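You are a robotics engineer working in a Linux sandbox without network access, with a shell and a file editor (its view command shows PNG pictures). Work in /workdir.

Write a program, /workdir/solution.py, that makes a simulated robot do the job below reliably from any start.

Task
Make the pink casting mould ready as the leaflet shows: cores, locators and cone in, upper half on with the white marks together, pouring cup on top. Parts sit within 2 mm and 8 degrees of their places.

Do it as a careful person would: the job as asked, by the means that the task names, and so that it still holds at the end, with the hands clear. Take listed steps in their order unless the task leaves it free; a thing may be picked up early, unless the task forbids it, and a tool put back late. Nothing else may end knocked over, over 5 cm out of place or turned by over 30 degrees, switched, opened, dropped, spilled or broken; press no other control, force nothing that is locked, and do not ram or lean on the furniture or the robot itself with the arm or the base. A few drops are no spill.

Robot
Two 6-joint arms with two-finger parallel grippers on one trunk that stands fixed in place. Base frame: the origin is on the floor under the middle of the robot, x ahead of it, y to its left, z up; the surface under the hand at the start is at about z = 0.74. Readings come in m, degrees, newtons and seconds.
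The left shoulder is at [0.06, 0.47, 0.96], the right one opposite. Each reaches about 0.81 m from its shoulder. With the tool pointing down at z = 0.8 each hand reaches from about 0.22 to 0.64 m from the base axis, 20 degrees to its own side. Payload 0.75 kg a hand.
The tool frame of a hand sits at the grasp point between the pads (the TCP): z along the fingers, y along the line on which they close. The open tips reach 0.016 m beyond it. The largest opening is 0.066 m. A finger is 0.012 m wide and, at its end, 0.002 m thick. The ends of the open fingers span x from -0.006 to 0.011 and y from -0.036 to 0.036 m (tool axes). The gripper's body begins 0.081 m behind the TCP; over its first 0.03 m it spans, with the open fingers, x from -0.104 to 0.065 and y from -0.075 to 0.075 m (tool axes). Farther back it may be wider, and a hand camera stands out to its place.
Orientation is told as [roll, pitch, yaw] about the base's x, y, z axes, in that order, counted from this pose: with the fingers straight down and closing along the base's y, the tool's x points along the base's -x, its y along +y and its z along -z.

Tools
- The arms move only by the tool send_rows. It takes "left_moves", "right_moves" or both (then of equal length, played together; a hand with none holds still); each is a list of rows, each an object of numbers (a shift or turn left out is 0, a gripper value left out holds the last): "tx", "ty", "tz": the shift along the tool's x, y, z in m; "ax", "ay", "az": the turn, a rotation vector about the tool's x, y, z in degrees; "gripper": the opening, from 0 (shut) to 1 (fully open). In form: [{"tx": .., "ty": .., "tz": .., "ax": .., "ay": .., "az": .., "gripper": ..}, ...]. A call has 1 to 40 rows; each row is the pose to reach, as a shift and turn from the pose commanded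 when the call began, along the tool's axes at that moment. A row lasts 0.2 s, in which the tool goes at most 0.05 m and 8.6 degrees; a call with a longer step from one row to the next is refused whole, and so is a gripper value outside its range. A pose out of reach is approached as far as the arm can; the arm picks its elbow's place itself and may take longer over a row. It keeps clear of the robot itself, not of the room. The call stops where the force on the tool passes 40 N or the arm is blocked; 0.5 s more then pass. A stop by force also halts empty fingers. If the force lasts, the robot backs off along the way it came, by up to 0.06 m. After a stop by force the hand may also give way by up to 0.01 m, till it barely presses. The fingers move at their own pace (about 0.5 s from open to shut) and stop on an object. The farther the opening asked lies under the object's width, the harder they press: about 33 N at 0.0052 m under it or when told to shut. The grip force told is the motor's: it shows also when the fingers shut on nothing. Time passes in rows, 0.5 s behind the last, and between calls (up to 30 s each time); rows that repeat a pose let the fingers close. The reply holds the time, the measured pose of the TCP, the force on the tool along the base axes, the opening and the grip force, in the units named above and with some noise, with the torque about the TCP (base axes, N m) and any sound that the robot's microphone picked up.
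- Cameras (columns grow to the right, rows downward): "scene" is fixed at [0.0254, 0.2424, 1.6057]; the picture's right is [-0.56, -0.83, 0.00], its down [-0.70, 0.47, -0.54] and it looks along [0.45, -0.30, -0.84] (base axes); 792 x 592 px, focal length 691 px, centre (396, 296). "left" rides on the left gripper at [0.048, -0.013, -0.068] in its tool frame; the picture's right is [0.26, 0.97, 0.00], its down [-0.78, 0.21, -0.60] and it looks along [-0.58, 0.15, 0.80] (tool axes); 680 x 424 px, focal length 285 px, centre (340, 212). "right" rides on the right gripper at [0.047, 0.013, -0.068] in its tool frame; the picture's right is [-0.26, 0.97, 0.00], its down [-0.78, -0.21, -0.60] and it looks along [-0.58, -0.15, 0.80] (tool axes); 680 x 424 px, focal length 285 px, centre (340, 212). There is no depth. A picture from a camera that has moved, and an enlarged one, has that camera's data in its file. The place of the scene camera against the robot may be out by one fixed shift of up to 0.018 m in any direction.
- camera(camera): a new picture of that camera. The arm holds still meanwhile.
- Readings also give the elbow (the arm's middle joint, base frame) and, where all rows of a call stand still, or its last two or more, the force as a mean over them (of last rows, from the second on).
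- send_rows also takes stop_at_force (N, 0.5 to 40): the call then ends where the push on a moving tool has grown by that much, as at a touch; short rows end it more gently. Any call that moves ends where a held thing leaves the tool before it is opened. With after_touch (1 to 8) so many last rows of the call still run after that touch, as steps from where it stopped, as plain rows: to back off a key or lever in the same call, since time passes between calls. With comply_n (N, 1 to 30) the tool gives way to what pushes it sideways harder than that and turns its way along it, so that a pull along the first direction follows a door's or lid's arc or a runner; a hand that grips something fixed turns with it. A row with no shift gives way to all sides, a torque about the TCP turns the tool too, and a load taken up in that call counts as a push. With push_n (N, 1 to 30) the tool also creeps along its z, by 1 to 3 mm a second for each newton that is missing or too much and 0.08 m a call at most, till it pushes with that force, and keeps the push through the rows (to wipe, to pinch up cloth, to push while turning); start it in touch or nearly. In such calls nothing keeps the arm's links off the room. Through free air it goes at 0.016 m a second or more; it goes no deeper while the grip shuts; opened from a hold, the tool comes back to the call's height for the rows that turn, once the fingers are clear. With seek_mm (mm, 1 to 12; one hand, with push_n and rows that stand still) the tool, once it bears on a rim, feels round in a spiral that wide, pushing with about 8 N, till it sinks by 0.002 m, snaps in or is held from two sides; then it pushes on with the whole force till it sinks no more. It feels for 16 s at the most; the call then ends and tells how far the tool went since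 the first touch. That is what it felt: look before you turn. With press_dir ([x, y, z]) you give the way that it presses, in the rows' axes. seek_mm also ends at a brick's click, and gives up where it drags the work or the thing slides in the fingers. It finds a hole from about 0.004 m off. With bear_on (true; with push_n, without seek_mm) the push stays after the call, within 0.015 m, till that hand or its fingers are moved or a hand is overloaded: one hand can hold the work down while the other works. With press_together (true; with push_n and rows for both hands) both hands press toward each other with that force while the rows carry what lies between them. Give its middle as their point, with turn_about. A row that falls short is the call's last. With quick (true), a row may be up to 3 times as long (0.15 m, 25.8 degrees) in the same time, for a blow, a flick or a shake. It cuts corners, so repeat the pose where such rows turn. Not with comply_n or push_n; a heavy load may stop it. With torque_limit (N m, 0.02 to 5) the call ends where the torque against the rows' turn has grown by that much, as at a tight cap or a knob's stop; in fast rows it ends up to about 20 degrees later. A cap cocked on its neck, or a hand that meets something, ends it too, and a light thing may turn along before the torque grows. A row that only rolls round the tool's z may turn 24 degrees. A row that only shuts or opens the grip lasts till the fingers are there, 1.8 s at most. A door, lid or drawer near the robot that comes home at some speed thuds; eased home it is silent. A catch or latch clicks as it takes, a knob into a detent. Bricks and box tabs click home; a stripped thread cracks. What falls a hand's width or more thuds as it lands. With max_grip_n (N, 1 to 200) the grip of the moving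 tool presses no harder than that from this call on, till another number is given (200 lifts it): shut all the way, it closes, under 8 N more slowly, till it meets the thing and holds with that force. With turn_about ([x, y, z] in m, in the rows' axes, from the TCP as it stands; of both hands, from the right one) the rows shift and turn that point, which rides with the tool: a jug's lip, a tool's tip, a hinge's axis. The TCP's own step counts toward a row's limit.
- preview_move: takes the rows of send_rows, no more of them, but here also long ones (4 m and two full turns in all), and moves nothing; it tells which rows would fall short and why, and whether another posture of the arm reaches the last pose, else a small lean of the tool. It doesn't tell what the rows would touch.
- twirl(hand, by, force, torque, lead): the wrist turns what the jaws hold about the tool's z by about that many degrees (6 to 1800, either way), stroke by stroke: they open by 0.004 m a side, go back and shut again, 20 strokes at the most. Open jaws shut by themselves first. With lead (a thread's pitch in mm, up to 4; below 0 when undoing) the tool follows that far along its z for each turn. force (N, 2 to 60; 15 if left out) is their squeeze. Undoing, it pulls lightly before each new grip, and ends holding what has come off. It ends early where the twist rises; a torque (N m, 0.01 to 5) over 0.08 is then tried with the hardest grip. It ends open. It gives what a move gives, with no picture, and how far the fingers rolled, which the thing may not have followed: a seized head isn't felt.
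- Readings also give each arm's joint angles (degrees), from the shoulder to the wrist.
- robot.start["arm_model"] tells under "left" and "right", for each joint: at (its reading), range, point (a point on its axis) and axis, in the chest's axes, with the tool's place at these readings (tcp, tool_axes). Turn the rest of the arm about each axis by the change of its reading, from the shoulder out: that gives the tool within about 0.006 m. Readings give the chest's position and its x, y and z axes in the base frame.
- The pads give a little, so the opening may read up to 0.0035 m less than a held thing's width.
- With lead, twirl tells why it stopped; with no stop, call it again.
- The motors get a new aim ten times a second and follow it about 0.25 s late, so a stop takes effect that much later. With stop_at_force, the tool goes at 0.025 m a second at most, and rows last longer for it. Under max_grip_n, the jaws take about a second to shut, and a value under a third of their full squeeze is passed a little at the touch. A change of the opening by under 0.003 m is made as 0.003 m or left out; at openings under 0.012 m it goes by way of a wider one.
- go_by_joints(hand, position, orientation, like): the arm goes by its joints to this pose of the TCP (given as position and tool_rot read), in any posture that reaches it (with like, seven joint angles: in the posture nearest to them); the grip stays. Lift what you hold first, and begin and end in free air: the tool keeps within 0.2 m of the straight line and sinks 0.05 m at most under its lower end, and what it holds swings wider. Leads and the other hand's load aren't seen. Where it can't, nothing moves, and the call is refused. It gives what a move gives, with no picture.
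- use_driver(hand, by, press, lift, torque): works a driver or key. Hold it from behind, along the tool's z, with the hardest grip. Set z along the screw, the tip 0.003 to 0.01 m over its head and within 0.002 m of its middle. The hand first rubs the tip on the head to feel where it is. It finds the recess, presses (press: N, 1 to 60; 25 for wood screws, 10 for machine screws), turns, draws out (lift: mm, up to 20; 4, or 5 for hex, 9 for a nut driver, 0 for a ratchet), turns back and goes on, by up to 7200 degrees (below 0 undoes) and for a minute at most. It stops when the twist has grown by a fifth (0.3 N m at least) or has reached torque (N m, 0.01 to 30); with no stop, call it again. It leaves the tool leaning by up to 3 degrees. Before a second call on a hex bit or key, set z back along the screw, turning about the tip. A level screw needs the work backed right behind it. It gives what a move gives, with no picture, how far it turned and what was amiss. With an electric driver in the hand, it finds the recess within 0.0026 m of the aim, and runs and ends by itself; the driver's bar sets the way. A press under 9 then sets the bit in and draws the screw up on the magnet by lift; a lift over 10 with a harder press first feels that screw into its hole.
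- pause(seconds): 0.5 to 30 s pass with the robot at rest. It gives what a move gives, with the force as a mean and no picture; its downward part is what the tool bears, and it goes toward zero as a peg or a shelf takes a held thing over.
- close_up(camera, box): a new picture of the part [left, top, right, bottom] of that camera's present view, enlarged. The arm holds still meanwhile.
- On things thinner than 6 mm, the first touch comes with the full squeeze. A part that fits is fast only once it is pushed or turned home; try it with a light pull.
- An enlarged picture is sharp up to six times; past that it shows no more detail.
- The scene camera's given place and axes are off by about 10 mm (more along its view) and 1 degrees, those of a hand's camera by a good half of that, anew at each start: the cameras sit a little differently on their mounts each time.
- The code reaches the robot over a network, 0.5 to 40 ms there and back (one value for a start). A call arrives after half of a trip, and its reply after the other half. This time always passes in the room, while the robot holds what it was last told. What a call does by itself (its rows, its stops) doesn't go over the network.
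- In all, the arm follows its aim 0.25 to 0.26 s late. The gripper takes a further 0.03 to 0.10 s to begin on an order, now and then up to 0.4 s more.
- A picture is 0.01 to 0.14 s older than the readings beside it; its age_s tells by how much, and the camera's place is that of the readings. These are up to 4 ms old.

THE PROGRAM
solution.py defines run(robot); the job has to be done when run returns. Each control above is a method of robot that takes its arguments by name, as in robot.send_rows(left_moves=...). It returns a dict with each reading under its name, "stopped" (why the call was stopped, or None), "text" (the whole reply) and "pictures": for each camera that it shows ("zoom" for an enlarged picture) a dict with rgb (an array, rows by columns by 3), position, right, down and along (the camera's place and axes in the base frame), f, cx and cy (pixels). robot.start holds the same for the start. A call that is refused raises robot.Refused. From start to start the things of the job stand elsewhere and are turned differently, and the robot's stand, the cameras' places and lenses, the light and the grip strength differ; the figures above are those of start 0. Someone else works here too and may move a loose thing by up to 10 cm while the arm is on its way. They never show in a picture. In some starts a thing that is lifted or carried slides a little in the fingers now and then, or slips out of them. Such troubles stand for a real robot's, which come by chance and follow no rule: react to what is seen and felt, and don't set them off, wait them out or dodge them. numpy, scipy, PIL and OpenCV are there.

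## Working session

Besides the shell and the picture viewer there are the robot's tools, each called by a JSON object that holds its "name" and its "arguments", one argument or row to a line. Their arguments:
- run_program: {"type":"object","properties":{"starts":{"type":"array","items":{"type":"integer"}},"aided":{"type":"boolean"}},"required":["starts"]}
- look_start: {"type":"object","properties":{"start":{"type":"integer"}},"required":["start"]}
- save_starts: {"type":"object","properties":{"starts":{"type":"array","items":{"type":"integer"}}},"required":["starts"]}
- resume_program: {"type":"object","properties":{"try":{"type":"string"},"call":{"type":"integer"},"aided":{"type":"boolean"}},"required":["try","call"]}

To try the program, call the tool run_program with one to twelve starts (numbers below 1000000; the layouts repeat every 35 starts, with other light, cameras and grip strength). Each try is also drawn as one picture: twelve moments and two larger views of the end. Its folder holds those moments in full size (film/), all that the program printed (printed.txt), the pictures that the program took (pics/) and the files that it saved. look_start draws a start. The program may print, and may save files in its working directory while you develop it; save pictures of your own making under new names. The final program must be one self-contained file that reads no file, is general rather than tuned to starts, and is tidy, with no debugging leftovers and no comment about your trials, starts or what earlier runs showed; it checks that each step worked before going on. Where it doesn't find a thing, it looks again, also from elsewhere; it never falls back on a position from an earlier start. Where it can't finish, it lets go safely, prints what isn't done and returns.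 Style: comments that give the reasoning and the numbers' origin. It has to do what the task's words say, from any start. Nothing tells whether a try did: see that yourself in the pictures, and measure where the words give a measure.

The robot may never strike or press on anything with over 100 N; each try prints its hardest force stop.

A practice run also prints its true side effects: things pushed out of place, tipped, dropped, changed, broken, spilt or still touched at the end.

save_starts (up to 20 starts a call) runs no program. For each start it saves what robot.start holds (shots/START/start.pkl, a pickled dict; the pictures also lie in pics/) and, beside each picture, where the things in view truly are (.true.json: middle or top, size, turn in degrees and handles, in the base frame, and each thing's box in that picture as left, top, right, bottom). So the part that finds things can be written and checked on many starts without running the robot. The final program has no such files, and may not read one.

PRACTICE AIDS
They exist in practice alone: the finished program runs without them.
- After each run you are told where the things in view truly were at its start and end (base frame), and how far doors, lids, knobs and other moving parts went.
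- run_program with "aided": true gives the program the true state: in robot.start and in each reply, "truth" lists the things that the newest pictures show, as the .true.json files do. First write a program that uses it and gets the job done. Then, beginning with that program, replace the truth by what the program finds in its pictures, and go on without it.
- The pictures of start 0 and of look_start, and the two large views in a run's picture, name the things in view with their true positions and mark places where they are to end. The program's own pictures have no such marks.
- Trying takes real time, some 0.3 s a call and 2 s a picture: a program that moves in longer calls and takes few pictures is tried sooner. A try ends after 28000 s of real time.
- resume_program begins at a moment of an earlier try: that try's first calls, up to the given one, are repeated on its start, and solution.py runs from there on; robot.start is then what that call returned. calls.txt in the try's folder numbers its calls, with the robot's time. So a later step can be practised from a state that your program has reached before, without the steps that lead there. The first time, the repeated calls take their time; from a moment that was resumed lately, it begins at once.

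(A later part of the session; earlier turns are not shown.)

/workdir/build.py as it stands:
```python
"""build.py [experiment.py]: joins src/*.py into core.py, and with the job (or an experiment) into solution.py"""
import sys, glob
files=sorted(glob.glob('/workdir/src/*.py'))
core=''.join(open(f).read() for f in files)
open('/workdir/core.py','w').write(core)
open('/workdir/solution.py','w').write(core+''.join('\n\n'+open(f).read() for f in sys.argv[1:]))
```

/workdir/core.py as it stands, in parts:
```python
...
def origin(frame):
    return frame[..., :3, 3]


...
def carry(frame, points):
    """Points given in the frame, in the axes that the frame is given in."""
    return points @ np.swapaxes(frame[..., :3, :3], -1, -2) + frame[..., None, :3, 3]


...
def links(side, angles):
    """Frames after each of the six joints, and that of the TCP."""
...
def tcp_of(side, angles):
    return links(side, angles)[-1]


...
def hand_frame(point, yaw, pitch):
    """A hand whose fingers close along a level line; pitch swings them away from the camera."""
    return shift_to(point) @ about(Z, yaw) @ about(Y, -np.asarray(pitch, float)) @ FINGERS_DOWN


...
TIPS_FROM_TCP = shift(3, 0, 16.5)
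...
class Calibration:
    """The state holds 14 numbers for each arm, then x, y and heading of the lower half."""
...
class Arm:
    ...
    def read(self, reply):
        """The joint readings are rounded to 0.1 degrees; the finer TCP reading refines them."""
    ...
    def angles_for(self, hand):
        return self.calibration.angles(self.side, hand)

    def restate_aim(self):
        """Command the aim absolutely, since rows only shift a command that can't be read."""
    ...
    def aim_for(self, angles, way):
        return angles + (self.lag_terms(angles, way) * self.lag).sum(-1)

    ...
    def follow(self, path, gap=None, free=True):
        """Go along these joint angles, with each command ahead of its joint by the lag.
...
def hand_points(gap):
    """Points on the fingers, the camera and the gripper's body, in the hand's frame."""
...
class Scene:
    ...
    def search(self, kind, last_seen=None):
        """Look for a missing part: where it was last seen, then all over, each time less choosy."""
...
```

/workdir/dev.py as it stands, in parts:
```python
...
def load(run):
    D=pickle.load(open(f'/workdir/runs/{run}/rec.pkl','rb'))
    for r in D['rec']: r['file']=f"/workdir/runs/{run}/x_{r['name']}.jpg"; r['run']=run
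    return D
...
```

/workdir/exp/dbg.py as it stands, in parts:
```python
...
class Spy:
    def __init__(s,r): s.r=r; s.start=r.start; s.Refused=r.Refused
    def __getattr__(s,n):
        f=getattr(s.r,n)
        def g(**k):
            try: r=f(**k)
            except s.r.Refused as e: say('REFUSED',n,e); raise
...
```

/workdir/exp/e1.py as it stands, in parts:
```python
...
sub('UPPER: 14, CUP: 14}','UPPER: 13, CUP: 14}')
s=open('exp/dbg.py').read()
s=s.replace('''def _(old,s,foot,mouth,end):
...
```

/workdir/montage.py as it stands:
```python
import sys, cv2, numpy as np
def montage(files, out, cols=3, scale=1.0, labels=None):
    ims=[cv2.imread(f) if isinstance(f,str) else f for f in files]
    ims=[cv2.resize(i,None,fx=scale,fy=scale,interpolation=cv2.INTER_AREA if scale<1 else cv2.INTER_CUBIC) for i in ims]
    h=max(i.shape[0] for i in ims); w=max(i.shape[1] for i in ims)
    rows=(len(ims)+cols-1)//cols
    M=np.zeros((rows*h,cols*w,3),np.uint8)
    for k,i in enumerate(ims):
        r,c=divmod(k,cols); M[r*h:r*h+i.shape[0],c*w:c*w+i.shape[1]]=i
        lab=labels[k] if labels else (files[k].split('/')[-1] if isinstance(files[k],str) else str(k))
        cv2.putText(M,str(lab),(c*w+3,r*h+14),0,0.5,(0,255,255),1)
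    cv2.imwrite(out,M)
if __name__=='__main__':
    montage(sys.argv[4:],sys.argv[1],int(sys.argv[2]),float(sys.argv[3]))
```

```bash
cd /workdir && head -5 runs/023_start58/log.txt; tail -12 runs/023_start58/log.txt; ./py - <<'E'
import pickle,glob
d=pickle.load(open(sorted(glob.glob('shots/*/start.pkl'))[0],'rb'))
print({k:{a:(b.shape if a=='rgb' else b) for a,b in v.items() if a in('rgb','f','cx','cy')} for k,v in d['pictures'].items()})
E
```

```text
   0 restate right [0. 0. 0. 0. 0. 0.]
   1 restate left [0. 0. 0. 0. 0. 0.]
   3 mount right 0.74 [ 1.2 -5.1 -3.1 -0.4  0.1  0.1]
   6 mount right 0.98 [ 1.5 -4.7 -2.2 -0.2 -0.2  0.1]
   6 Traceback (most recent call last):
    def new(*a,**k): return f(old,*a,**k)
                            ~^^^^^^^^^^^^
  File "solution.py", line 2372, in _
    v=old(s,*a); n=G['n']; cv2.imwrite(f'x_{n}.jpg',v.rgb[...,::-1],[cv2.IMWRITE_JPEG_QUALITY,95,cv2.IMWRITE_JPEG_SAMPLING_FACTOR,cv2.IMWRITE_JPEG_SAMPLING_FACTOR_444])
  File "solution.py", line 1156, in picture
    whole = self.view_from(self.hand)
  File "solution.py", line 1145, in view_from
    view = View(picture or self.robot.start["pictures"][self.side], hand @ self.mount)
                           ~~~~~~~~~~~~~~~~~~~~~~~~~~~~^^^^^^^^^^^
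KeyError: 'left'

   6 END 10s cpu 1s pics 2
{'scene': {'f': 690.7, 'cx': 396.0, 'cy': 296.0, 'rgb': (592, 792, 3)}, 'right': {'f': 284.8, 'cx': 340.0, 'cy': 212.0, 'rgb': (424, 680, 3)}, 'left': {'f': 284.8, 'cx': 340.0, 'cy': 212.0, 'rgb': (424, 680, 3)}}
```

```bash
cd /workdir && ./py - <<'E'
s=open('exp/dbg.py').read()
s=s.replace("    def __init__(s,r): s.r=r; s.start=r.start; s.Refused=r.Refused\n","""    def __init__(s,r):
        s.r=r; s.start=dict(r.start); s.Refused=r.Refused; P=s.start['pictures']=dict(r.start.get('pictures') or {})
        for c in ('left','right'):
            if c not in P: P[c]=r.camera(camera=c)['pictures'][c]
""")
open('exp/dbg.py','w').write(s)
E
python build.py exp/dbg.py
```

```text
(no output)
```

{"name": "resume_program", "arguments": {
  "try": "021_start58",
  "call": 367,
  "aided": true
}}

```text
start 58: the program ran to its end; ended at 2221 s after 846 calls; force stops 0; side effects: wash tub was pushed out of place; picture: runs/024_start58/film.png
truly, at the start (base frame, m): lower mould half middle [0.418, -0.063, 0.762], turned -177.0 degrees; drop core middle [0.337, 0.06, 0.763], turned -79.0 degrees; drop core middle [0.297, -0.056, 0.763], turned -72.0 degrees; drop core middle [0.394, 0.218, 0.763], turned 96.0 degrees; drop core middle [0.41, 0.108, 0.763], turned 141.0 degrees; round core middle [0.477, 0.077, 0.763], turned 125.0 degrees; round core middle [0.556, 0.233, 0.747], turned 90.0 degrees; round core middle [0.432, 0.225, 0.763], turned -102.0 degrees; round core middle [0.439, 0.06, 0.763], turned -89.0 degrees; domed locator middle [0.496, 0.144, 0.762], turned -95.0 degrees; domed locator middle [0.412, 0.075, 0.762], turned 97.0 degrees; domed locator middle [0.297, 0.109, 0.762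], turned -103.0 degrees; spreader cone middle [0.531, 0.081, 0.764], turned 118.0 degrees; upper mould half middle [0.418, -0.3, 0.773], turned -54.0 degrees; pouring cup middle [0.484, 0.206, 0.775], turned -89.0 degrees; mould board middle [0.416, -0.075, 0.753], turned -89.0 degrees
truly, at the end (base frame, m): lower mould half middle [0.418, -0.063, 0.762], turned -177.0 degrees; upper mould half middle [0.418, -0.063, 0.793], turned -176.0 degrees; pouring cup middle [0.418, -0.064, 0.823], turned -43.0 degrees; folded work t-shirt middle [0.421, 0.443, 0.769], turned -88.0 degrees; folded work t-shirt middle [0.427, 0.437, 0.749], turned -91.0 degrees; polishing cloth middle [0.458, -0.547, 0.756], its own corners [[0.374, -0.513, 0.741], [0.354, -0.595, 0.742], [0.524, -0.545, 0.741], [0.495, -0.422, 0.741]], 32% lying open
133 missing {'round core': 4}
187 missing {'round core': 4}
277 restate right [ 10.6 -17.5  10.9  -4.1  -0.  -44. ]
277 REFUSED go_by_joints it found no way there; nothing moved
281 restate right [ 39.4  -7.8   8.2  -2.5  -1.2 -17.9]
295 restate right [ 13.2 -15.3   9.5  -4.5   0.7 -37.4]
295 REFUSED go_by_joints it found no way there; nothing moved
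841 END 2373s cpu 128s pics 296 l1 l1 l1.11 u1 p1
```

```bash
cd /workdir && cut -c1-230 runs/024_start58/log.txt | grep -v "learn" | awk '$1<=330' | grep -v "examine" | head -120
```

```text
   0 restate right [0. 0. 0. 0. 0. 0.]
   1 restate left [0. 0. 0. 0. 0. 0.]
   3 mount right 0.76 [ 1.  -5.  -2.2 -0.3 -0.   0.2]
   6 mount right 0.98 [ 1.6 -4.6 -2.1 -0.2 -0.3  0.2]
   7 mount left 0.84 [-8.   0.4  7.2 -0.1 -0.8  0.3]
  38 survey 12 ()
  71   upper [ 413.6 -299.8  752.2] lean 0.4 score 0.82 TRUE [ 0.4 -0.3 -0.2] t0
  76   recognise drop core [453. -98. 773.] lean 1 0.41 TRUE [-1.5  1.4 -0.2] t0
  81   recognise cone [414. -63. 778.] lean 0 0.70 TRUE [ 0.3 -0.1 -0.2] t0
  85   recognise drop core [449. -24. 773.] lean 1 0.37 TRUE [-1.9 -1.8  0.4] t0
  91   recognise locator [408.  75. 761.] lean 1 0.89 TRUE [ 0.2 -0.1  0.6] t0
  95   recognise locator [294. 109. 762.] lean 1 0.91 TRUE [-0.6 -0.2  0.4] t0
 100   recognise pouring cup [451. 186. 778.] lean 89 0.68 TRUE [-0.3  0.1  0.3] t90
 105   recognise locator [492. 144. 761.] lean 1 0.88 TRUE [-0.3  0.1  0.6] t0
 110   recognise drop core [375. -29. 773.] lean 1 0.52 TRUE [ 1.6 -1.6  0.1] t0
 119   recognise drop core [ 379. -102.  773.] lean 1 0.50 TRUE [1.6 2.  0.2] t0
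 126   recognise pouring cup [ 163. -142.  756.] lean 90 0.07 TRUE [288.4 328.1  22.4] t90
 132   recognise pouring cup [ 177. -160.  786.] lean 55 0.10 TRUE [274.2 346.   -8.1] t90
 133 missing {'round core': 4}
 133 survey 12 (0.25,)
 167   recognise drop core [ 359. -524.  783.] lean 97 0.05 TRUE [ 22.5 424.  -10.5] t0
 171   recognise drop core [ 385. -511.  777.] lean 85 0.04 TRUE [ -3.7 411.2  -4.3] t0
 178   recognise locator [485. 206. 776.] lean 43 0.23 TRUE [  7.  -62.4 -13.7] t0
 183   recognise pouring cup [614. 219. 807.] lean 33 0.19 TRUE [-162.4  -33.1  -29.2] t90
 187   recognise pouring cup [721. 231. 757.] lean 61 0.08 TRUE [-269.7  -44.9   20.5] t90
 187 missing {'round core': 4}
 187 survey 12 (0.18,)
 189   travel top +54 miss [-0.7 -1.1 -0.5] 2
 222   recognise pouring cup [629. 150. 803.] lean 68 0.24 TRUE [-178.1   35.8  -25.2] t90
 226   recognise pouring cup [681. 124. 765.] lean 81 0.17 TRUE [-229.5   62.    12.6] t90
 231   recognise pouring cup [619.  96. 750.] lean 100 0.16 TRUE [-167.7   90.2   28.1] t90
 238   recognise pouring cup [620.  97. 749.] lean 97 0.23 TRUE [-168.8   88.4   29.3] t90
 245   recognise round core [ 417. -119.  773.] lean 1 0.66 TRUE [ 0.1 -0.2  0.3] t180
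 251   recognise pouring cup [202. 165. 791.] lean 77 0.16 TRUE [249.1  20.9 -12.9] t90
 262   recognise locator [469. 198. 736.] lean 33 0.25 TRUE [ 23.1 -54.1  26.4] t0
 267   recognise round core [358. -66. 773.] lean 2 0.65 TRUE [-0.1 -0.3  0.3] t0
 272   recognise round core [470. -60. 773.] lean 5 0.61 TRUE [-1.4  0.1  0.1] t0
 277 TEXT ["right hand out of reach, approached as far as the arm can: row 8 (row 8: the arm would meet the robot's body; short by 0.006 m and 7.0 degrees)"]
 277 restate right [ 10.6 -17.5  10.9  -4.1  -0.  -44. ]
 277 REFUSED go_by_joints it found no way there; nothing moved
 278 TEXT ["right hand out of reach, approached as far as the arm can: row 1 (row 1: the arm would meet the robot's body; short by 0.006 m and 7.0 degrees)"]
 278   travel top +3 miss [ 37.3 -14.6   3.7] 2
 279   recognise pouring cup [ 174. -525.  798.] lean 93 0.07 TRUE [276.8 710.4 -20.2] t90
 281 restate right [ 39.4  -7.8   8.2  -2.5  -1.2 -17.9]
 287   recognise pouring cup [662. 104. 770.] lean 84 0.17 TRUE [-210.5   81.6    7.6] t90
 294 TEXT ["right hand out of reach, approached as far as the arm can: row 11 (row 11: the arm would meet the robot's body; short by 0.005 m and 7.0 degrees)"]
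 295 TEXT ["right hand out of reach, approached as far as the arm can: row 1 (row 1: the arm would meet the robot's body; short by 0.003 m and 4.0 degrees)"]
 295 restate right [ 13.2 -15.3   9.5  -4.5   0.7 -37.4]
 295 REFUSED go_by_joints it found no way there; nothing moved
 296 TEXT ["right hand out of reach, approached as far as the arm can: row 1 (row 1: the arm would meet the robot's body; short by 0.006 m and 7.0 degrees)"]
 296   travel top +3 miss [ 34.6 -11.7   3.3] 3
 299 restate right [ 13.5 -15.3   9.8  -4.6   0.6 -36.7]
 299 REFUSED go_by_joints it found no way there; nothing moved
 300 TEXT ["right hand out of reach, approached as far as the arm can: row 1 (row 1: the arm would meet the robot's body; short by 0.006 m and 7.0 degrees)"]
 300   travel top +1 miss [ 36.1 -12.    4.2] 3
 303 restate right [ 36.5  -5.    4.6  -2.3  -0.8 -15.9]
 313 TEXT ["right hand out of reach, approached as far as the arm can: row 10 (row 10: the arm would meet the robot's body; short by 0.003 m and 4.0 degrees)"]
 314 TEXT ["right hand out of reach, approached as far as the arm can: row 1 (row 1: the arm would meet the robot's body; short by 0.002 m and 4.0 degrees)"]
 314 restate right [ -5.6 -14.4   7.6   3.6   1.8 -68.4]
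 314 REFUSED go_by_joints it found no way there; nothing moved
 315 TEXT ["right hand out of reach, approached as far as the arm can: row 1 (row 1: the arm would meet the robot's body; short by 0.004 m and 7.0 degrees)"]
 315   travel top +0 miss [ 34.1 -12.7  -3.7] 3
 316   recognise pouring cup [ 176. -541.  792.] lean 106 0.08 TRUE [275.  726.6 -14.5] t90
 318 TEXT ['right hand out of reach, approached as far as the arm can: row 7 (row 7: joint 2 at its end (1 is at the shoulder); short by 0.021 m and 5.0 degrees)']
 318 restate right [ 60.6 -18.   36.5   9.6 -26.7 -48. ]
 320   travel top +32 miss [ 24.8 -24.7  25.4] 4
 322 STOPPED send_rows stopped in row 14 (right hand): the arm was blocked (hand on something outside); the commanded pose is now the measured one
 322 TEXT ['stopped in row 14 (right hand): the arm was blocked (hand on something outside); the commanded pose is now the measured one']
 323 restate right [-0.1 -1.3 -1.  -0.3  0.8  0. ]
 324 survey 12 (0.25,)
```

View /workdir/runs/024_start58/film.png

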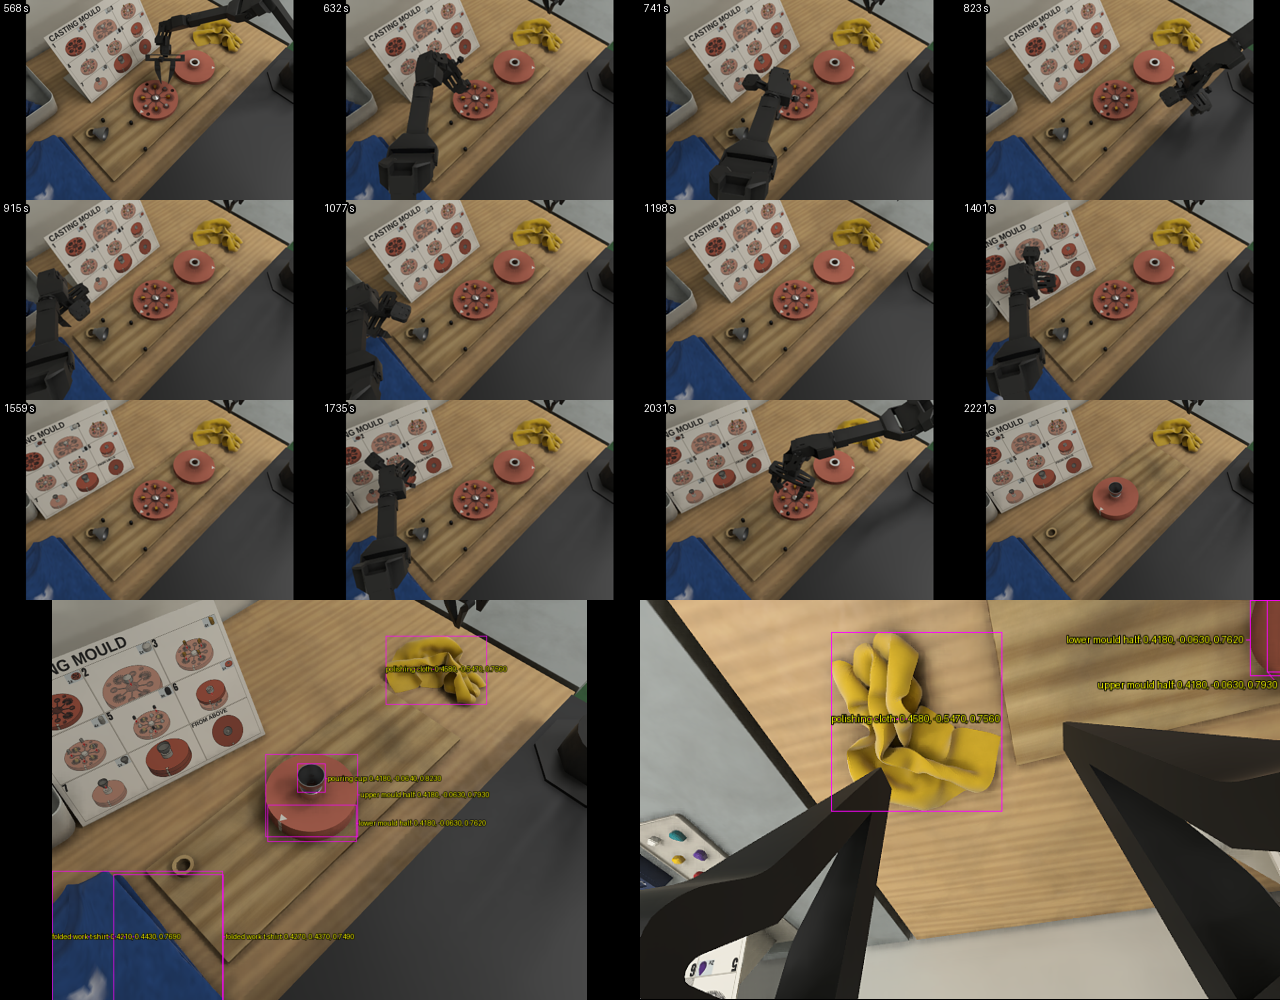

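```bash
cd /workdir && cut -c1-200 runs/024_start58/log.txt | grep -v "learn" | awk '$1>=272 && $1<=720' | grep -v "recognise" | head -150; awk '$2>1190 && $2<1420' runs/024_start58/calls.txt | sed -n '1p;$p'
```

```text
 272 examine [ 192. -532.  762.]
 277 TEXT ["right hand out of reach, approached as far as the arm can: row 8 (row 8: the arm would meet the robot's body; short by 0.006 m and 7.0 degrees)"]
 277 restate right [ 10.6 -17.5  10.9  -4.1  -0.  -44. ]
 277 REFUSED go_by_joints it found no way there; nothing moved
 278 TEXT ["right hand out of reach, approached as far as the arm can: row 1 (row 1: the arm would meet the robot's body; short by 0.006 m and 7.0 degrees)"]
 278   travel top +3 miss [ 37.3 -14.6   3.7] 2
 279 examine [674. 128. 762.]
 281 restate right [ 39.4  -7.8   8.2  -2.5  -1.2 -17.9]
 287 examine [698. 172. 762.]
 289 examine [ 192. -514.  762.]
 294 TEXT ["right hand out of reach, approached as far as the arm can: row 11 (row 11: the arm would meet the robot's body; short by 0.005 m and 7.0 degrees)"]
 295 TEXT ["right hand out of reach, approached as far as the arm can: row 1 (row 1: the arm would meet the robot's body; short by 0.003 m and 4.0 degrees)"]
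 295 restate right [ 13.2 -15.3   9.5  -4.5   0.7 -37.4]
 295 REFUSED go_by_joints it found no way there; nothing moved
 296 TEXT ["right hand out of reach, approached as far as the arm can: row 1 (row 1: the arm would meet the robot's body; short by 0.006 m and 7.0 degrees)"]
 296   travel top +3 miss [ 34.6 -11.7   3.3] 3
 299 restate right [ 13.5 -15.3   9.8  -4.6   0.6 -36.7]
 299 REFUSED go_by_joints it found no way there; nothing moved
 300 TEXT ["right hand out of reach, approached as far as the arm can: row 1 (row 1: the arm would meet the robot's body; short by 0.006 m and 7.0 degrees)"]
 300   travel top +1 miss [ 36.1 -12.    4.2] 3
 301 examine [724. 168. 762.]
 303 restate right [ 36.5  -5.    4.6  -2.3  -0.8 -15.9]
 305 examine [ 388. -138.  762.]
 308 examine [ 192. -550.  762.]
 313 TEXT ["right hand out of reach, approached as far as the arm can: row 10 (row 10: the arm would meet the robot's body; short by 0.003 m and 4.0 degrees)"]
 314 TEXT ["right hand out of reach, approached as far as the arm can: row 1 (row 1: the arm would meet the robot's body; short by 0.002 m and 4.0 degrees)"]
 314 restate right [ -5.6 -14.4   7.6   3.6   1.8 -68.4]
 314 REFUSED go_by_joints it found no way there; nothing moved
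 315 TEXT ["right hand out of reach, approached as far as the arm can: row 1 (row 1: the arm would meet the robot's body; short by 0.004 m and 7.0 degrees)"]
 315   travel top +0 miss [ 34.1 -12.7  -3.7] 3
 316 examine [592. -60. 762.]
 318 TEXT ['right hand out of reach, approached as far as the arm can: row 7 (row 7: joint 2 at its end (1 is at the shoulder); short by 0.021 m and 5.0 degrees)']
 318 restate right [ 60.6 -18.   36.5   9.6 -26.7 -48. ]
 320   travel top +32 miss [ 24.8 -24.7  25.4] 4
 322 STOPPED send_rows stopped in row 14 (right hand): the arm was blocked (hand on something outside); the commanded pose is now the measured one
 322 TEXT ['stopped in row 14 (right hand): the arm was blocked (hand on something outside); the commanded pose is now the measured one']
 323 restate right [-0.1 -1.3 -1.  -0.3  0.8  0. ]
 324 survey 12 (0.25,)
 353 examine [484. 200. 762.]
 361 examine [644. 224. 762.]
 366 examine [680. 220. 762.]
 368   travel top +104 miss [ 2.8 -2.  13.4] 2
 371   travel top +106 miss [-1.1 -0.6  0.2] 2
 372 examine [ 390. -494.  762.]
 378 examine [696.  84. 762.]
 385 examine [642.  92. 762.]
 389 examine [656. 136. 762.]
 393 examine [ 348. -452.  762.]
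 396 examine [606. -46. 762.]
 402 examine [598. -28. 762.]
 407 examine [664. 226. 762.]
 414   travel top +66 miss [-0.7 -0.6  0.7] 2
 415 examine [652. 106. 762.]
 416   travel top +143 miss [ 1.1 -0.5 -0.7] 1
 420 examine [628. 102. 762.]
 425 examine [678. 350. 762.]
 429 examine [730. -18. 762.]
 429 examine [628. 230. 762.]
 433 examine [ 334. -426.  762.]
 436 examine [708.  60. 762.]
 442 examine [676. 332. 762.]
 444   travel top +197 miss [-1.   0.5  0.2] 2
 446   travel top +46 miss [-0.6 -0.4 -0.5] 1
 447 examine [680. 368. 762.]
 452 missing {'round core': 1}
 452 survey 12 (0.18,)
 481 examine [480. 200. 762.]
 484 examine [ 776. -150.  762.]
 485 examine [708. 194. 762.]
 491 examine [ 356. -466.  762.]
 494 examine [684. 214. 762.]
 499   travel top +54 miss [-0.7  0.  -0.9] 2
 500 examine [ 346. -452.  762.]
 504 examine [782. -12. 762.]
 504 examine [700.  64. 762.]
 510 examine [ 338. -424.  762.]
 514 examine [ 620. -130.  762.]
 519 examine [ 498. -424.  762.]
 524 examine [618.  22. 762.]
 529 examine [774. 134. 762.]
 533   travel top +20 miss [ 2.  -3.3 15.5] 2
 535   travel top +0 miss [ 1.2 -2.4  8.1] 1
 536 examine [762.   4. 762.]
 536 examine [760.  36. 762.]
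 536 examine [ 516. -428.  762.]
 543 examine [776.  28. 762.]
 543 examine [754.  52. 762.]
 544 examine [694. 116. 762.]
 549   travel top +93 miss [-1.3  1.  -3.1] 2
 550 examine [722. 154. 762.]
 552   travel top +76 miss [-0.3 -0.2 -1.1] 2
 555 examine [706. 130. 762.]
 559 examine [746.  26. 762.]
 559 examine [726. 106. 762.]
 563 examine [680. 106. 762.]
 568 examine [724. -32. 762.]
 568 examine [686.  74. 762.]
 574 examine [ 322. -418.  762.]
 578 examine [768.  68. 762.]
 579 examine [474. 216. 762.]
 584 examine [ 488. -438.  762.]
 591 examine [208. 292. 762.]
 598 examine [708.  32. 762.]
 603 examine [406.   0. 762.]
 607 missing {'round core': 1}
 607 survey 12 (0.12,)
 636 examine [474. 208. 762.]
 640 examine [736. 196. 762.]
 644 examine [716. 112. 762.]
 648 examine [730. 124. 762.]
 652 examine [748. 116. 762.]
 656 examine [702. 102. 762.]
 660 examine [664. -40. 762.]
 662 examine [724.  28. 762.]
 664 examine [488. 198. 762.]
 666 examine [798. -14. 762.]
 666 examine [736. -38. 762.]
 666 examine [662. -62. 762.]
 670 examine [714. -20. 762.]
 670 examine [700.  62. 762.]
 675 examine [692. 230. 762.]
 679 examine [712.  42. 762.]
 683 examine [ 626. -124.  762.]
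 689 examine [404. -18. 762.]
 694 missing {}
 694 PICK locator [408.  75. 762.] lean 0 left tilt 0 camup roll -0 width 13.9 
 698   confirm locator 0.90 True [ 0.1  0.6 -1.2  0.   0.   0. ] TRUE [ 0.1 -0.7  1.2] t0
 700   settle [-0.5  0.1  0.5] -> [-0.5  0.1  0.5 -0.1  0.   0.1] 0
 702   gap 12.9
 703   held 0.88 0.88 0.88 [-0.2  0.  -0.7  0.1  0.8 -0. ] gap 12.9 TRUE [-0.7 -0.1  0.5] t0
 703 INSERT locator [72.4 26.3 -6. ] tilt 1 camdown
 704   carried [-0.1 -0.1  0.1  0.   0.1 -0.3] tq 8.3
 707   held 0.86 0.86 0.87 [ 0.2 -0.  -0.1  0.1  0.5 -0. ] gap 12.9 TRUE [-0.4 -0.1  1.1] t1
 713   swing from [-0.3 -0.8  4.7] calls 5 to [-0.1  0.3  1.3]
 714   held 0.72 0.71 0.73 [-0.  -0.   0.1  0.1 -0.8  0. ] gap 12.9 TRUE [-0.5 -0.1  0.9] t1
 714   down True [-0.1  0.3  1.3] [ 0.   0.3  1.2  0.2 -0.7  0.2] [-1.0, 4.1, 2.3] TRUE [-0.5 -0.1  0.9] t1
 718   seated locator True 0.97 0.98 0.5 1.3 TRUE [-0.4  0.2  0. ] t0
 718 PICK locator [294. 109. 762.] lean 0 right tilt 15 camup roll -0 width 13.9 
681 1191.2 s send_rows
793 1419.4 s close_up
```

```bash
cd /workdir && grep -H "out of reach\|REFUSED\|STOPPED" runs/0{17,18,19,20,21}_*/log.txt | grep -v "it sank and bears\|feels\|felt\|no hole\|found" | sed 's/runs.//; s/.log.txt//; s/hand out of reach, approached as far as the arm can//' | cut -c1-210 | head -70; echo; grep -H " restate" runs/0{17,18,19,20,21}_*/log.txt | ./py -c "
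import sys,re,numpy as np
for l in sys.stdin:
    v=np.array(re.search(r'\[(.*)\]',l)[1].split(),float)
    if abs(v).max()>2: print(l.strip()[5:])
" | head -40
```

```text
017_start1: 337 STOPPED send_rows stopped in row 5 (left hand): the held thing left the tool; the commanded pose is now the measured one
017_start16: 226 STOPPED send_rows stopped in row 5 (right hand): the held thing left the tool; the commanded pose is now the measured one
017_start16: 265 STOPPED send_rows stopped in row 12 (left hand): the held thing left the tool; the commanded pose is now the measured one
017_start16: 532 TEXT ["left : row 1 (row 1: the arm would meet the robot's body; short by 0.003 m and 1.0 degrees)", 'the left wrist leant on something, up to 11 N']
017_start16: 536 STOPPED send_rows stopped in row 9 (left hand): the held thing left the tool; the commanded pose is now the measured one
017_start16: 566 STOPPED send_rows stopped in row 5 (left hand): the held thing left the tool; the commanded pose is now the measured one
017_start7: 229 STOPPED send_rows stopped in row 12 (right hand): the held thing left the tool; the commanded pose is now the measured one
018_start10: 151 TEXT ["left : row 4 (row 4: the arm would meet the robot's body; short by 0.008 m and 0.0 degrees)"]
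018_start10: 152 TEXT ["left : row 5 (row 5: the arm would meet the robot's body; short by 0.004 m and 0.0 degrees)"]
018_start19: 395 STOPPED send_rows stopped in row 5 (right hand): the held thing left the tool; the commanded pose is now the measured one
018_start19: 424 STOPPED send_rows stopped in row 5 (right hand): the held thing left the tool; the commanded pose is now the measured one
018_start24: 147 STOPPED send_rows stopped in row 5 (left hand): the held thing left the tool; the commanded pose is now the measured one
018_start24: 324 STOPPED send_rows stopped in row 12 (right hand): the held thing left the tool; the commanded pose is now the measured one
018_start25: 540 STOPPED send_rows stopped in row 3 (left hand): the held thing left the tool; the commanded pose is now the measured one
018_start26: 290 TEXT ["left : row 8 (row 8: the arm can't take that pose from this posture; short by 0.007 m and 5.0 degrees)"]
018_start26: 451 TEXT ["right : row 6 (row 6: the arm would meet the robot's body; short by 0.004 m and 0.0 degrees)"]
019_start15: 283 STOPPED send_rows stopped in row 3 (left hand): the held thing left the tool; the commanded pose is now the measured one
019_start15: 296 STOPPED send_rows stopped in row 3 (left hand): the held thing left the tool; the commanded pose is now the measured one
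019_start15: 394 TEXT ["left : row 6 (row 6: the arm would meet the robot's body; short by 0.005 m and 0.0 degrees)"]
019_start15: 395 TEXT ["left : row 1 (row 1: the arm would meet the robot's body; short by 0.003 m and 1.0 degrees)"]
019_start2: 186 STOPPED send_rows stopped in row 5 (right hand): the held thing left the tool; the commanded pose is now the measured one
019_start29: 522 STOPPED send_rows stopped in row 6 (left hand): the held thing left the tool; the commanded pose is now the measured one
019_start30: 320 STOPPED send_rows stopped in row 5 (left hand): the held thing left the tool; the commanded pose is now the measured one
019_start30: 703 STOPPED send_rows stopped in row 6 (left hand): the held thing left the tool; the commanded pose is now the measured one
019_start32: 216 STOPPED send_rows stopped in row 16 (left hand): the held thing left the tool; the commanded pose is now the measured one
019_start32: 728 STOPPED send_rows stopped in row 9 (left hand): the held thing left the tool; the commanded pose is now the measured one
020_start36: 145 STOPPED send_rows stopped in row 7 (left hand): the held thing left the tool; the commanded pose is now the measured one
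020_start42: 551 STOPPED send_rows stopped in row 9 (right hand): the held thing left the tool; the commanded pose is now the measured one
020_start46: 311 TEXT ["right : row 2 (row 2: the arm would meet the robot's body; short by 0.003 m and 0.0 degrees)"]
021_start49: 410 STOPPED send_rows stopped in row 8 (right hand): the held thing left the tool; the commanded pose is now the measured one

017_start16/log.txt: 863 restate right [ 0.9 -4.1  0.8 -3.9  0.5  3.6]
018_start10/log.txt: 192 restate left [-0.2  0.2  0.3  3.2 -0.6 -3. ]
018_start19/log.txt: 477 restate left [-0.3  0.7 -3.7  0.2  1.6 -0.4]
018_start26/log.txt: 297 restate left [ -3.2   5.    0.5  -2.7   3.4 -12. ]
020_start42/log.txt: 598 restate left [-0.1  0.1 -3.3  1.   1.6 -1.1]
```

```bash
cd /workdir && for a in 018_start10:151 018_start26:290 018_start26:451 019_start15:394 020_start46:311 017_start16:532; do r=${a%:*}; n=${a#*:}; echo "== $a"; awk -v n=$n '$1>=n-5 && $1<=n+4' runs/$r/log.txt | grep -v "learn\|held\|seated" | cut -c1-130; ./py - <<E
from dev import *
for m in load('$r')['moves']:
    if m['n']==$n: print('   from',m['before'].round(),'goal',m['goal'].round(),'got',m['got'].round(),origin(tcp_of(m['side'],m['got'])).round(), tcp_of(m['side'],m['got'])[:3,[0,2]].T.round(2).tolist())
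E
done; cat > exp/short.py <<'E'

def run(robot):
    np.set_printoptions(precision=1,suppress=True,linewidth=200)
    arm=Arm(robot,'right',Calibration()); arm.restate_aim()
    def show(tag):
        print(tag,origin(tcp_of('right',arm.angles)),'aim-angles',arm.aim-arm.angles,arm.reply['stopped'],[l for l in arm.reply['text'].split('\n') if 'reach' in l],[k for k in arm.reply if not k.startswith(('left','right'))])
    arm.follow(arm.angles_for(hand_frame([300,-350,960],0.,0.))[None]); show('a')
    # into the body and out again in one call
    P=[[260,-380,960],[220,-410,960],[180,-440,960],[140,-460,960],[180,-440,960],[220,-410,960],[260,-380,960],[300,-350,960]]
    arm.follow(arm.angles_for(hand_frame(np.array(P,float),0.,0.))); show('b')
    arm.read(robot.send_rows(right_moves=[{}]*3)); show('zero rows')
    arm.read(robot.send_rows(right_moves=[{'tx':-.03}]*3)); show('30 ahead')
    arm.aim=arm.aim_for(arm.angles,arm.way); arm.restate_aim(); show('restated')
    arm.follow(arm.angles_for(hand_frame([300,-350,960],0.,0.))[None]); show('c')
    # beyond reach and back in one call
    for far in (700,):
        aims=arm.angles_for(hand_frame([520,-350,1000],0.,0.))[None]; arm.follow(aims); show('d')
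        arm.read(robot.send_rows(right_moves=[{'tz':-.04*k} for k in (1,2,3,4,5,6,5,4,3,2,1,0)])); show('up and back')
        arm.read(robot.send_rows(right_moves=[{}]*3)); show('zero rows')
E
python build.py exp/short.py
```

```text
== 018_start10:151
 146   gap 24.8
 149   carried [ 0.9 -0.5  0.4 -0.5 -0.   0.3] tq 5.1
 150 SET DOWN cone [320. 160. 765.] lean 90 tilt 54
 151 TEXT ["left hand out of reach, approached as far as the arm can: row 4 (row 4: the arm would meet the robot's body; short by 
 152 TEXT ["left hand out of reach, approached as far as the arm can: row 5 (row 5: the arm would meet the robot's body; short by 
 155   at [ 1.5  0.4 11.   0.  -0.2  0.2]
 155 PICK cone [321. 160. 776.] lean 90 left tilt 45 camup roll -0 width 26.0 
   from [ -73.   30.   38.   93.   49. -155.] goal [ -73.   34.   38.   96.   49. -159.] got [ -73.   32.   38.   95.   49. -157.] [311. 161. 780.] [[-0.6, 0.0, -0.8], [0.8, -0.05, -0.6]]
== 018_start26:290
 287   swing from [ 0.3 -0.6  5.2] calls 4 to [ 0.2 -2.3  7.7]
 289   down False [ 0.3 -3.8  7.3] [  1.8  -2.   12.5  30.6   5.  -29.8] [-5.0, 10.0, 11.2] TRUE [ 1.8  8.9 -0.7] t1
 290 TEXT ["left hand out of reach, approached as far as the arm can: row 8 (row 8: the arm can't take that pose from this posture
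 292 CANNOT PUT
   from [-60.  58. -41. -10.  47.  20.] goal [ -64.   48.   -4.  140.   11. -160.] got [-62.  47.  -8.  -9.   0.  -3.] [ 363. -102.  806.] [[-0.47, 0.45, -0.76], [0.36, -0.68, -0.64]]
== 018_start26:451
 446   at [ 0.5  0.7  0.   0.  -0.   0. ]
 446 PICK drop core [ 320. -199.  758.] lean 90 right tilt 50 camdown roll -0 width 22.0 
 449   confirm drop core 0.61 True [ 1.4  0.9  0.   0.  -0.  -0.4] TRUE [-2.2  0.6 -0.2] t90
 451 TEXT ["right hand out of reach, approached as far as the arm can: row 6 (row 6: the arm would meet the robot's body; short by
 453   settle [-0.5 -1.3  5.6] -> [ 0.3  1.3  3.4 -0.2  0.3 -0. ] 2
 455   gap 20.8
   from [ 70.  23.  44. -90.  46. 149.] goal [ 70.  32.  42. -96.  46. 158.] got [ 70.  30.  43. -95.  46. 157.] [ 310. -196.  773.] [[-0.65, -0.02, -0.76], [0.76, 0.01, -0.65]]
== 019_start15:394
 392   confirm drop core 0.60 True [-1.1  2.3  0.1 -0.   0.  -0.1] TRUE [-1.2 -1.6  1.7] t90
 394 TEXT ["left hand out of reach, approached as far as the arm can: row 6 (row 6: the arm would meet the robot's body; short by 
 395 TEXT ["left hand out of reach, approached as far as the arm can: row 1 (row 1: the arm would meet the robot's body; short by 
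 398   settle [ 0.5 -0.3  5.6] -> [-0.2 -2.1  4.8 -0.4  0.3  0.2] 4
   from [ -75.   30.   27.   76.   50. -143.] goal [ -75.   37.   26.   81.   49. -151.] got [ -75.   36.   26.   80.   50. -150.] [308. 120. 776.] [[-0.63, -0.12, -0.77], [0.77, 0.01, -0.63]]
== 020_start46:311
 306   confirm round core 0.76 True [-0.3 -0.5  0.  -0.   0.  -0.7] TRUE [-0.2  1.1 -0. ] t90
 311 TEXT ["right hand out of reach, approached as far as the arm can: row 2 (row 2: the arm would meet the robot's body; short by
 312   settle [0.2 0.  2.7] -> [ 0.5  1.2  2.1  0.2 -0.1 -0.2] 4
 314   gap 12.5
 315 INSERT round core [ 56.  -0. -10.] tilt 45 camup
   from [ 75.  41.  14. -70.  48. 136.] goal [ 75.  41.  14. -70.  48. 136.] got [ 75.  41.  14. -70.  48. 136.] [309. -71. 763.] [[-0.69, 0.08, -0.72], [0.72, -0.01, -0.69]]
== 017_start16:532
 528   confirm drop core 0.66 True [-0.2 -2.9  1.1  0.   0.   1.7] TRUE [-2.9 -0.1 -2.6] t90
 530 TEXT ['the left wrist leant on something, up to 7 N']
 531 TEXT ['the left wrist leant on something, up to 12 N']
 532 TEXT ["left hand out of reach, approached as far as the arm can: row 1 (row 1: the arm would meet the robot's body; short by 
 532   settle [ 2.5 -2.1  7.8] -> [ 3.8 -2.3  7.3 -0.6 -0.7  0.1] 2
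 533 TEXT ['the left wrist leant on something, up to 12 N']
 534 TEXT ['the left wrist leant on something, up to 12 N']
 534   gap 21.0
   from [ -77.   52.  -10.   61.   60. -122.] goal [ -77.   53.  -10.   61.   60. -122.] got [ -77.   52.  -10.   61.   60. -122.] [327.   4. 768.] [[-0.64, -0.08, -0.76], [0.76, 0.08, -0.65]]
```

{"name": "run_program", "arguments": {
  "starts": [0],
  "aided": true
}}

```text
start 0: the program ran to its end; ended at 15 s after 10 calls; force stops 0; side effects: none; picture: runs/025_start0/film.png
truly, at the start (base frame, m): lower mould half middle [0.46, -0.073, 0.762], turned -90.0 degrees; drop core middle [0.366, 0.066, 0.763], turned -53.0 degrees; drop core middle [0.329, -0.07, 0.751], turned 151.0 degrees; drop core middle [0.59, 0.225, 0.751], turned -28.0 degrees; drop core middle [0.325, 0.099, 0.751], turned 86.0 degrees; round core middle [0.344, -0.036, 0.763], turned -156.0 degrees; round core middle [0.347, 0.148, 0.763], turned 153.0 degrees; round core middle [0.403, 0.225, 0.763], turned 16.0 degrees; round core middle [0.484, 0.062, 0.763], turned -90.0 degrees; domed locator middle [0.445, 0.151, 0.762], turned -55.0 degrees; domed locator middle [0.417, 0.064, 0.762], turned 44.0 degrees; domed locator middle [0.56, 0.074, 0.762], turned -57.0 degrees; spreader cone middle [0.618, 0.028, 0.75], turned 142.0 degrees; upper mould half middle [0.515, -0.301, 0.773], turned 16.0 degrees; pouring cup middle [0.497, 0.215, 0.775], turned -152.0 degrees; mould board middle [0.46, -0.073, 0.753], turned -90.0 degrees
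truly, at the end (base frame, m): lower mould half middle [0.46, -0.073, 0.762], turned -90.0 degrees; drop core middle [0.366, 0.066, 0.763], turned -53.0 degrees; drop core middle [0.329, -0.07, 0.751], turned 151.0 degrees; drop core middle [0.59, 0.225, 0.751], turned -28.0 degrees; drop core middle [0.325, 0.099, 0.751], turned 86.0 degrees; round core middle [0.344, -0.036, 0.763], turned -156.0 degrees; round core middle [0.347, 0.148, 0.763], turned 153.0 degrees; round core middle [0.403, 0.225, 0.763], turned 16.0 degrees; round core middle [0.484, 0.062, 0.763], turned -90.0 degrees; domed locator middle [0.445, 0.151, 0.762], turned -55.0 degrees; domed locator middle [0.417, 0.064, 0.762], turned 44.0 degrees; domed locator middle [0.56, 0.074, 0.762], turned -57.0 degrees; spreader cone middle [0.618, 0.028, 0.75], turned 142.0 degrees; upper mould half middle [0.515, -0.301, 0.773], turned 16.0 degrees; pouring cup middle [0.497, 0.215, 0.775], turned -152.0 degrees; folded work t-shirt middle [0.472, 0.441, 0.769], turned -89.0 degrees
a [ 302.  -349.   975.6] aim-angles [-0.5 -1.5 -0.1 -0.  -0.1 -0.4] None [] ['stopped', 'text', 'clock', 'chest position', 'chest axes', 'truth', 'pictures']
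b [ 302.  -350.9  977.1] aim-angles [ 0.1  0.2 -1.1 -0.1 -0.1  0.2] None [] ['stopped', 'text', 'clock', 'chest position', 'chest axes', 'truth', 'pictures']
zero rows [ 302.6 -350.7  977.3] aim-angles [ 0.1  0.1 -1.  -0.1 -0.   0.2] None [] ['stopped', 'text', 'clock', 'chest position', 'chest axes', 'truth', 'pictures']
30 ahead [ 335.  -349.2  978.9] aim-angles [ 2.6 -5.3  4.7 -0.1 -0.   2.6] None [] ['stopped', 'text', 'clock', 'chest position', 'chest axes', 'truth', 'pictures']
restated [ 336.1 -348.6  979.1] aim-angles [ 0.1  0.  -0.9 -0.1 -0.   0.2] None [] ['stopped', 'text', 'clock', 'chest position', 'chest axes', 'truth', 'pictures']
c [ 303.9 -348.5  976.9] aim-angles [-0.1 -1.5  0.1 -0.   0.4 -0.1] None [] ['stopped', 'text', 'clock', 'chest position', 'chest axes', 'truth', 'pictures']
d [ 525.3 -353.3 1015.8] aim-angles [ 0.1 -0.3 -0.6  0.1  0.2  0.1] None [] ['stopped', 'text', 'clock', 'chest position', 'chest axes', 'truth', 'pictures']
up and back [ 525.2 -353.3 1128.9] aim-angles [  0.1 -13.9  46.1   0.1 -32.9   0.1] None ['right hand out of reach, approached as far as the arm can: row 3 (row 3: joint 5 at its end (1 is at the shoulder); short by 0.006 m and 0.0 degrees)'] ['stopped', 'text', 'clock', 'chest position', 'chest axes', 'truth', 'pictures']
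zero rows [ 527.1 -352.9 1129.9] aim-angles [  0.1 -14.4  47.3   0.1 -32.9   0.1] None [] ['stopped', 'text', 'clock', 'chest position', 'chest axes', 'truth', 'pictures']
```

```bash
cd /workdir && grep -h TEXT runs/0{17,18,19,20,21,24}_*/log.txt | sed 's/^ *[0-9]* //; s/[0-9.]\+/#/g' | tr ',' '\n' | sed "s/.*TEXT \[//" | cut -c1-110 | sort | uniq -c | sort -rn | head -40; grep -H "leant\|struck\|brushed" runs/0{15,16,17,18,19,20,21,24}_*/log.txt | cut -c6-150; cat > exp/plate.py <<'E'
from dev import *
for r,n in [('018_start10',151),('018_start10',152),('018_start26',451),('019_start15',394),('019_start15',395),('020_start46',311),('017_start16',530),('017_start16',532),('024_start58',277),('024_start58',294),('024_start58',313)]:
    for m in load(r)['moves']:
        if m['n']==n:
            H=tcp_of(m['side'],m['got'])@TIPS_FROM_TCP; Ha=tcp_of(m['side'],m['aim'])@TIPS_FROM_TCP
            P=carry(H,hand_points(20)); q=P[P[:,0]<200]
            print(r,n,origin(H).round(),'model low z over plate',q[:,2].min().round() if len(q) else None,'min x',P[:,0].min().round(),'wrist',origin(links(m['side'],m['got'])[4]).round(),m['got'].round(),'lag dz %.0f'%(origin(Ha)-origin(H))[2])
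            print('      ',[carry(H,np.array([[62,0,z]]))[0].round().tolist() for z in (-97,-127,-160,-200)])
E
./py exp/plate.py
```

```text
    165  or is held from two sides; the commanded pose is now the measured one']
    162  -#]'
    122  #
    103  -#
    101  'stopped in row # (left hand): it sank and bears again
     77 'the left tool went since the first touch: [-#
     64  'stopped in row # (right hand): it sank and bears again
     59 'the right tool went since the first touch: [-#
     53 'the left tool went since the first touch: [#
     53  -#]']
     36 'the right tool went since the first touch: [#
     16  approached as far as the arm can: row # (row #: the arm would meet the robot's body; short by # m and # degre
     14 'stopped in row # (left hand): the held thing left the tool; the commanded pose is now the measured one']
     11 "right hand out of reach
      8 'stopped in row # (right hand): the held thing left the tool; the commanded pose is now the measured one']
      7  #]']
      6 "left hand out of reach
      5  up to # N']
      4 'the left wrist leant on something
      3  #]'
      1 'stopped in row # (right hand): the arm was blocked (hand on something outside); the commanded pose is now the
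      1 'right hand out of reach
      1  approached as far as the arm can: row # (row #: the arm can't take that pose from this posture; short by # m 
      1  approached as far as the arm can: row # (row #: joint # at its end (# is at the shoulder); short by # m and #
      1  'the left wrist leant on something
017_start16/log.txt: 530 TEXT ['the left wrist leant on something, up to 7 N']
017_start16/log.txt: 531 TEXT ['the left wrist leant on something, up to 12 N']
017_start16/log.txt: 532 TEXT ["left hand out of reach, approached as far as the arm can: row 1 (row 1: the arm would meet the robot's body; shor
017_start16/log.txt: 533 TEXT ['the left wrist leant on something, up to 12 N']
017_start16/log.txt: 534 TEXT ['the left wrist leant on something, up to 12 N']
018_start10 151 [323. 160. 767.] model low z over plate None min x 205.0 wrist [152. 171. 899.] [ -73.   32.   38.   95.   49. -157.] lag dz -4
       [[208.0, 165.0, 776.0], [184.0, 167.0, 794.0], [158.0, 168.0, 814.0], [126.0, 170.0, 838.0]]
018_start10 152 [324. 160. 768.] model low z over plate None min x 206.0 wrist [153. 171. 900.] [ -73.   32.   38.   95.   49. -157.] lag dz -11
       [[209.0, 165.0, 776.0], [185.0, 167.0, 794.0], [159.0, 168.0, 814.0], [127.0, 171.0, 838.0]]
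018_start26 451 [ 321. -196.  760.] model low z over plate None min x 205.0 wrist [ 158. -197.  902.] [ 70.  30.  43. -95.  46. 157.] lag dz -2
       [[207.0, -198.0, 775.0], [184.0, -198.0, 795.0], [159.0, -198.0, 816.0], [128.0, -199.0, 842.0]]
019_start15 394 [319. 120. 763.] model low z over plate 771.0 min x 199.0 wrist [154. 118. 902.] [ -75.   36.   26.   80.   50. -150.] lag dz -2
       [[205.0, 111.0, 777.0], [182.0, 111.0, 796.0], [156.0, 111.0, 817.0], [125.0, 110.0, 842.0]]
019_start15 395 [318. 118. 762.] model low z over plate 770.0 min x 198.0 wrist [154. 118. 903.] [ -75.   36.   26.   80.   49. -150.] lag dz -4
       [[204.0, 111.0, 777.0], [181.0, 110.0, 796.0], [156.0, 110.0, 817.0], [125.0, 110.0, 843.0]]
020_start46 311 [318. -70. 749.] model low z over plate None min x 201.0 wrist [164. -69. 900.] [ 75.  41.  14. -70.  48. 136.] lag dz -2
       [[206.0, -65.0, 771.0], [184.0, -65.0, 792.0], [160.0, -65.0, 815.0], [131.0, -65.0, 842.0]]
017_start16 530 [336.   5. 756.] model low z over plate None min x 214.0 wrist [175. -12. 898.] [ -77.   52.  -10.   61.   59. -122.] lag dz 0
       [[223.0, -8.0, 772.0], [200.0, -10.0, 791.0], [175.0, -13.0, 813.0], [145.0, -16.0, 839.0]]
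017_start16 532 [337.   5. 755.] model low z over plate None min x 215.0 wrist [176. -13. 897.] [ -77.   52.  -10.   61.   60. -122.] lag dz -9
       [[224.0, -8.0, 771.0], [201.0, -11.0, 790.0], [176.0, -13.0, 811.0], [146.0, -17.0, 837.0]]
024_start58 277 [ 209. -510.  849.] model low z over plate 850.0 min x 124.0 wrist [ 224. -497. 1065.] [-10. -23.  63.  -6.  53. 126.] lag dz -4
       [[258.0, -457.0, 940.0], [261.0, -455.0, 969.0], [263.0, -453.0, 1002.0], [266.0, -450.0, 1042.0]]grep: runs/016_*/log.txt: No such file or directory
```

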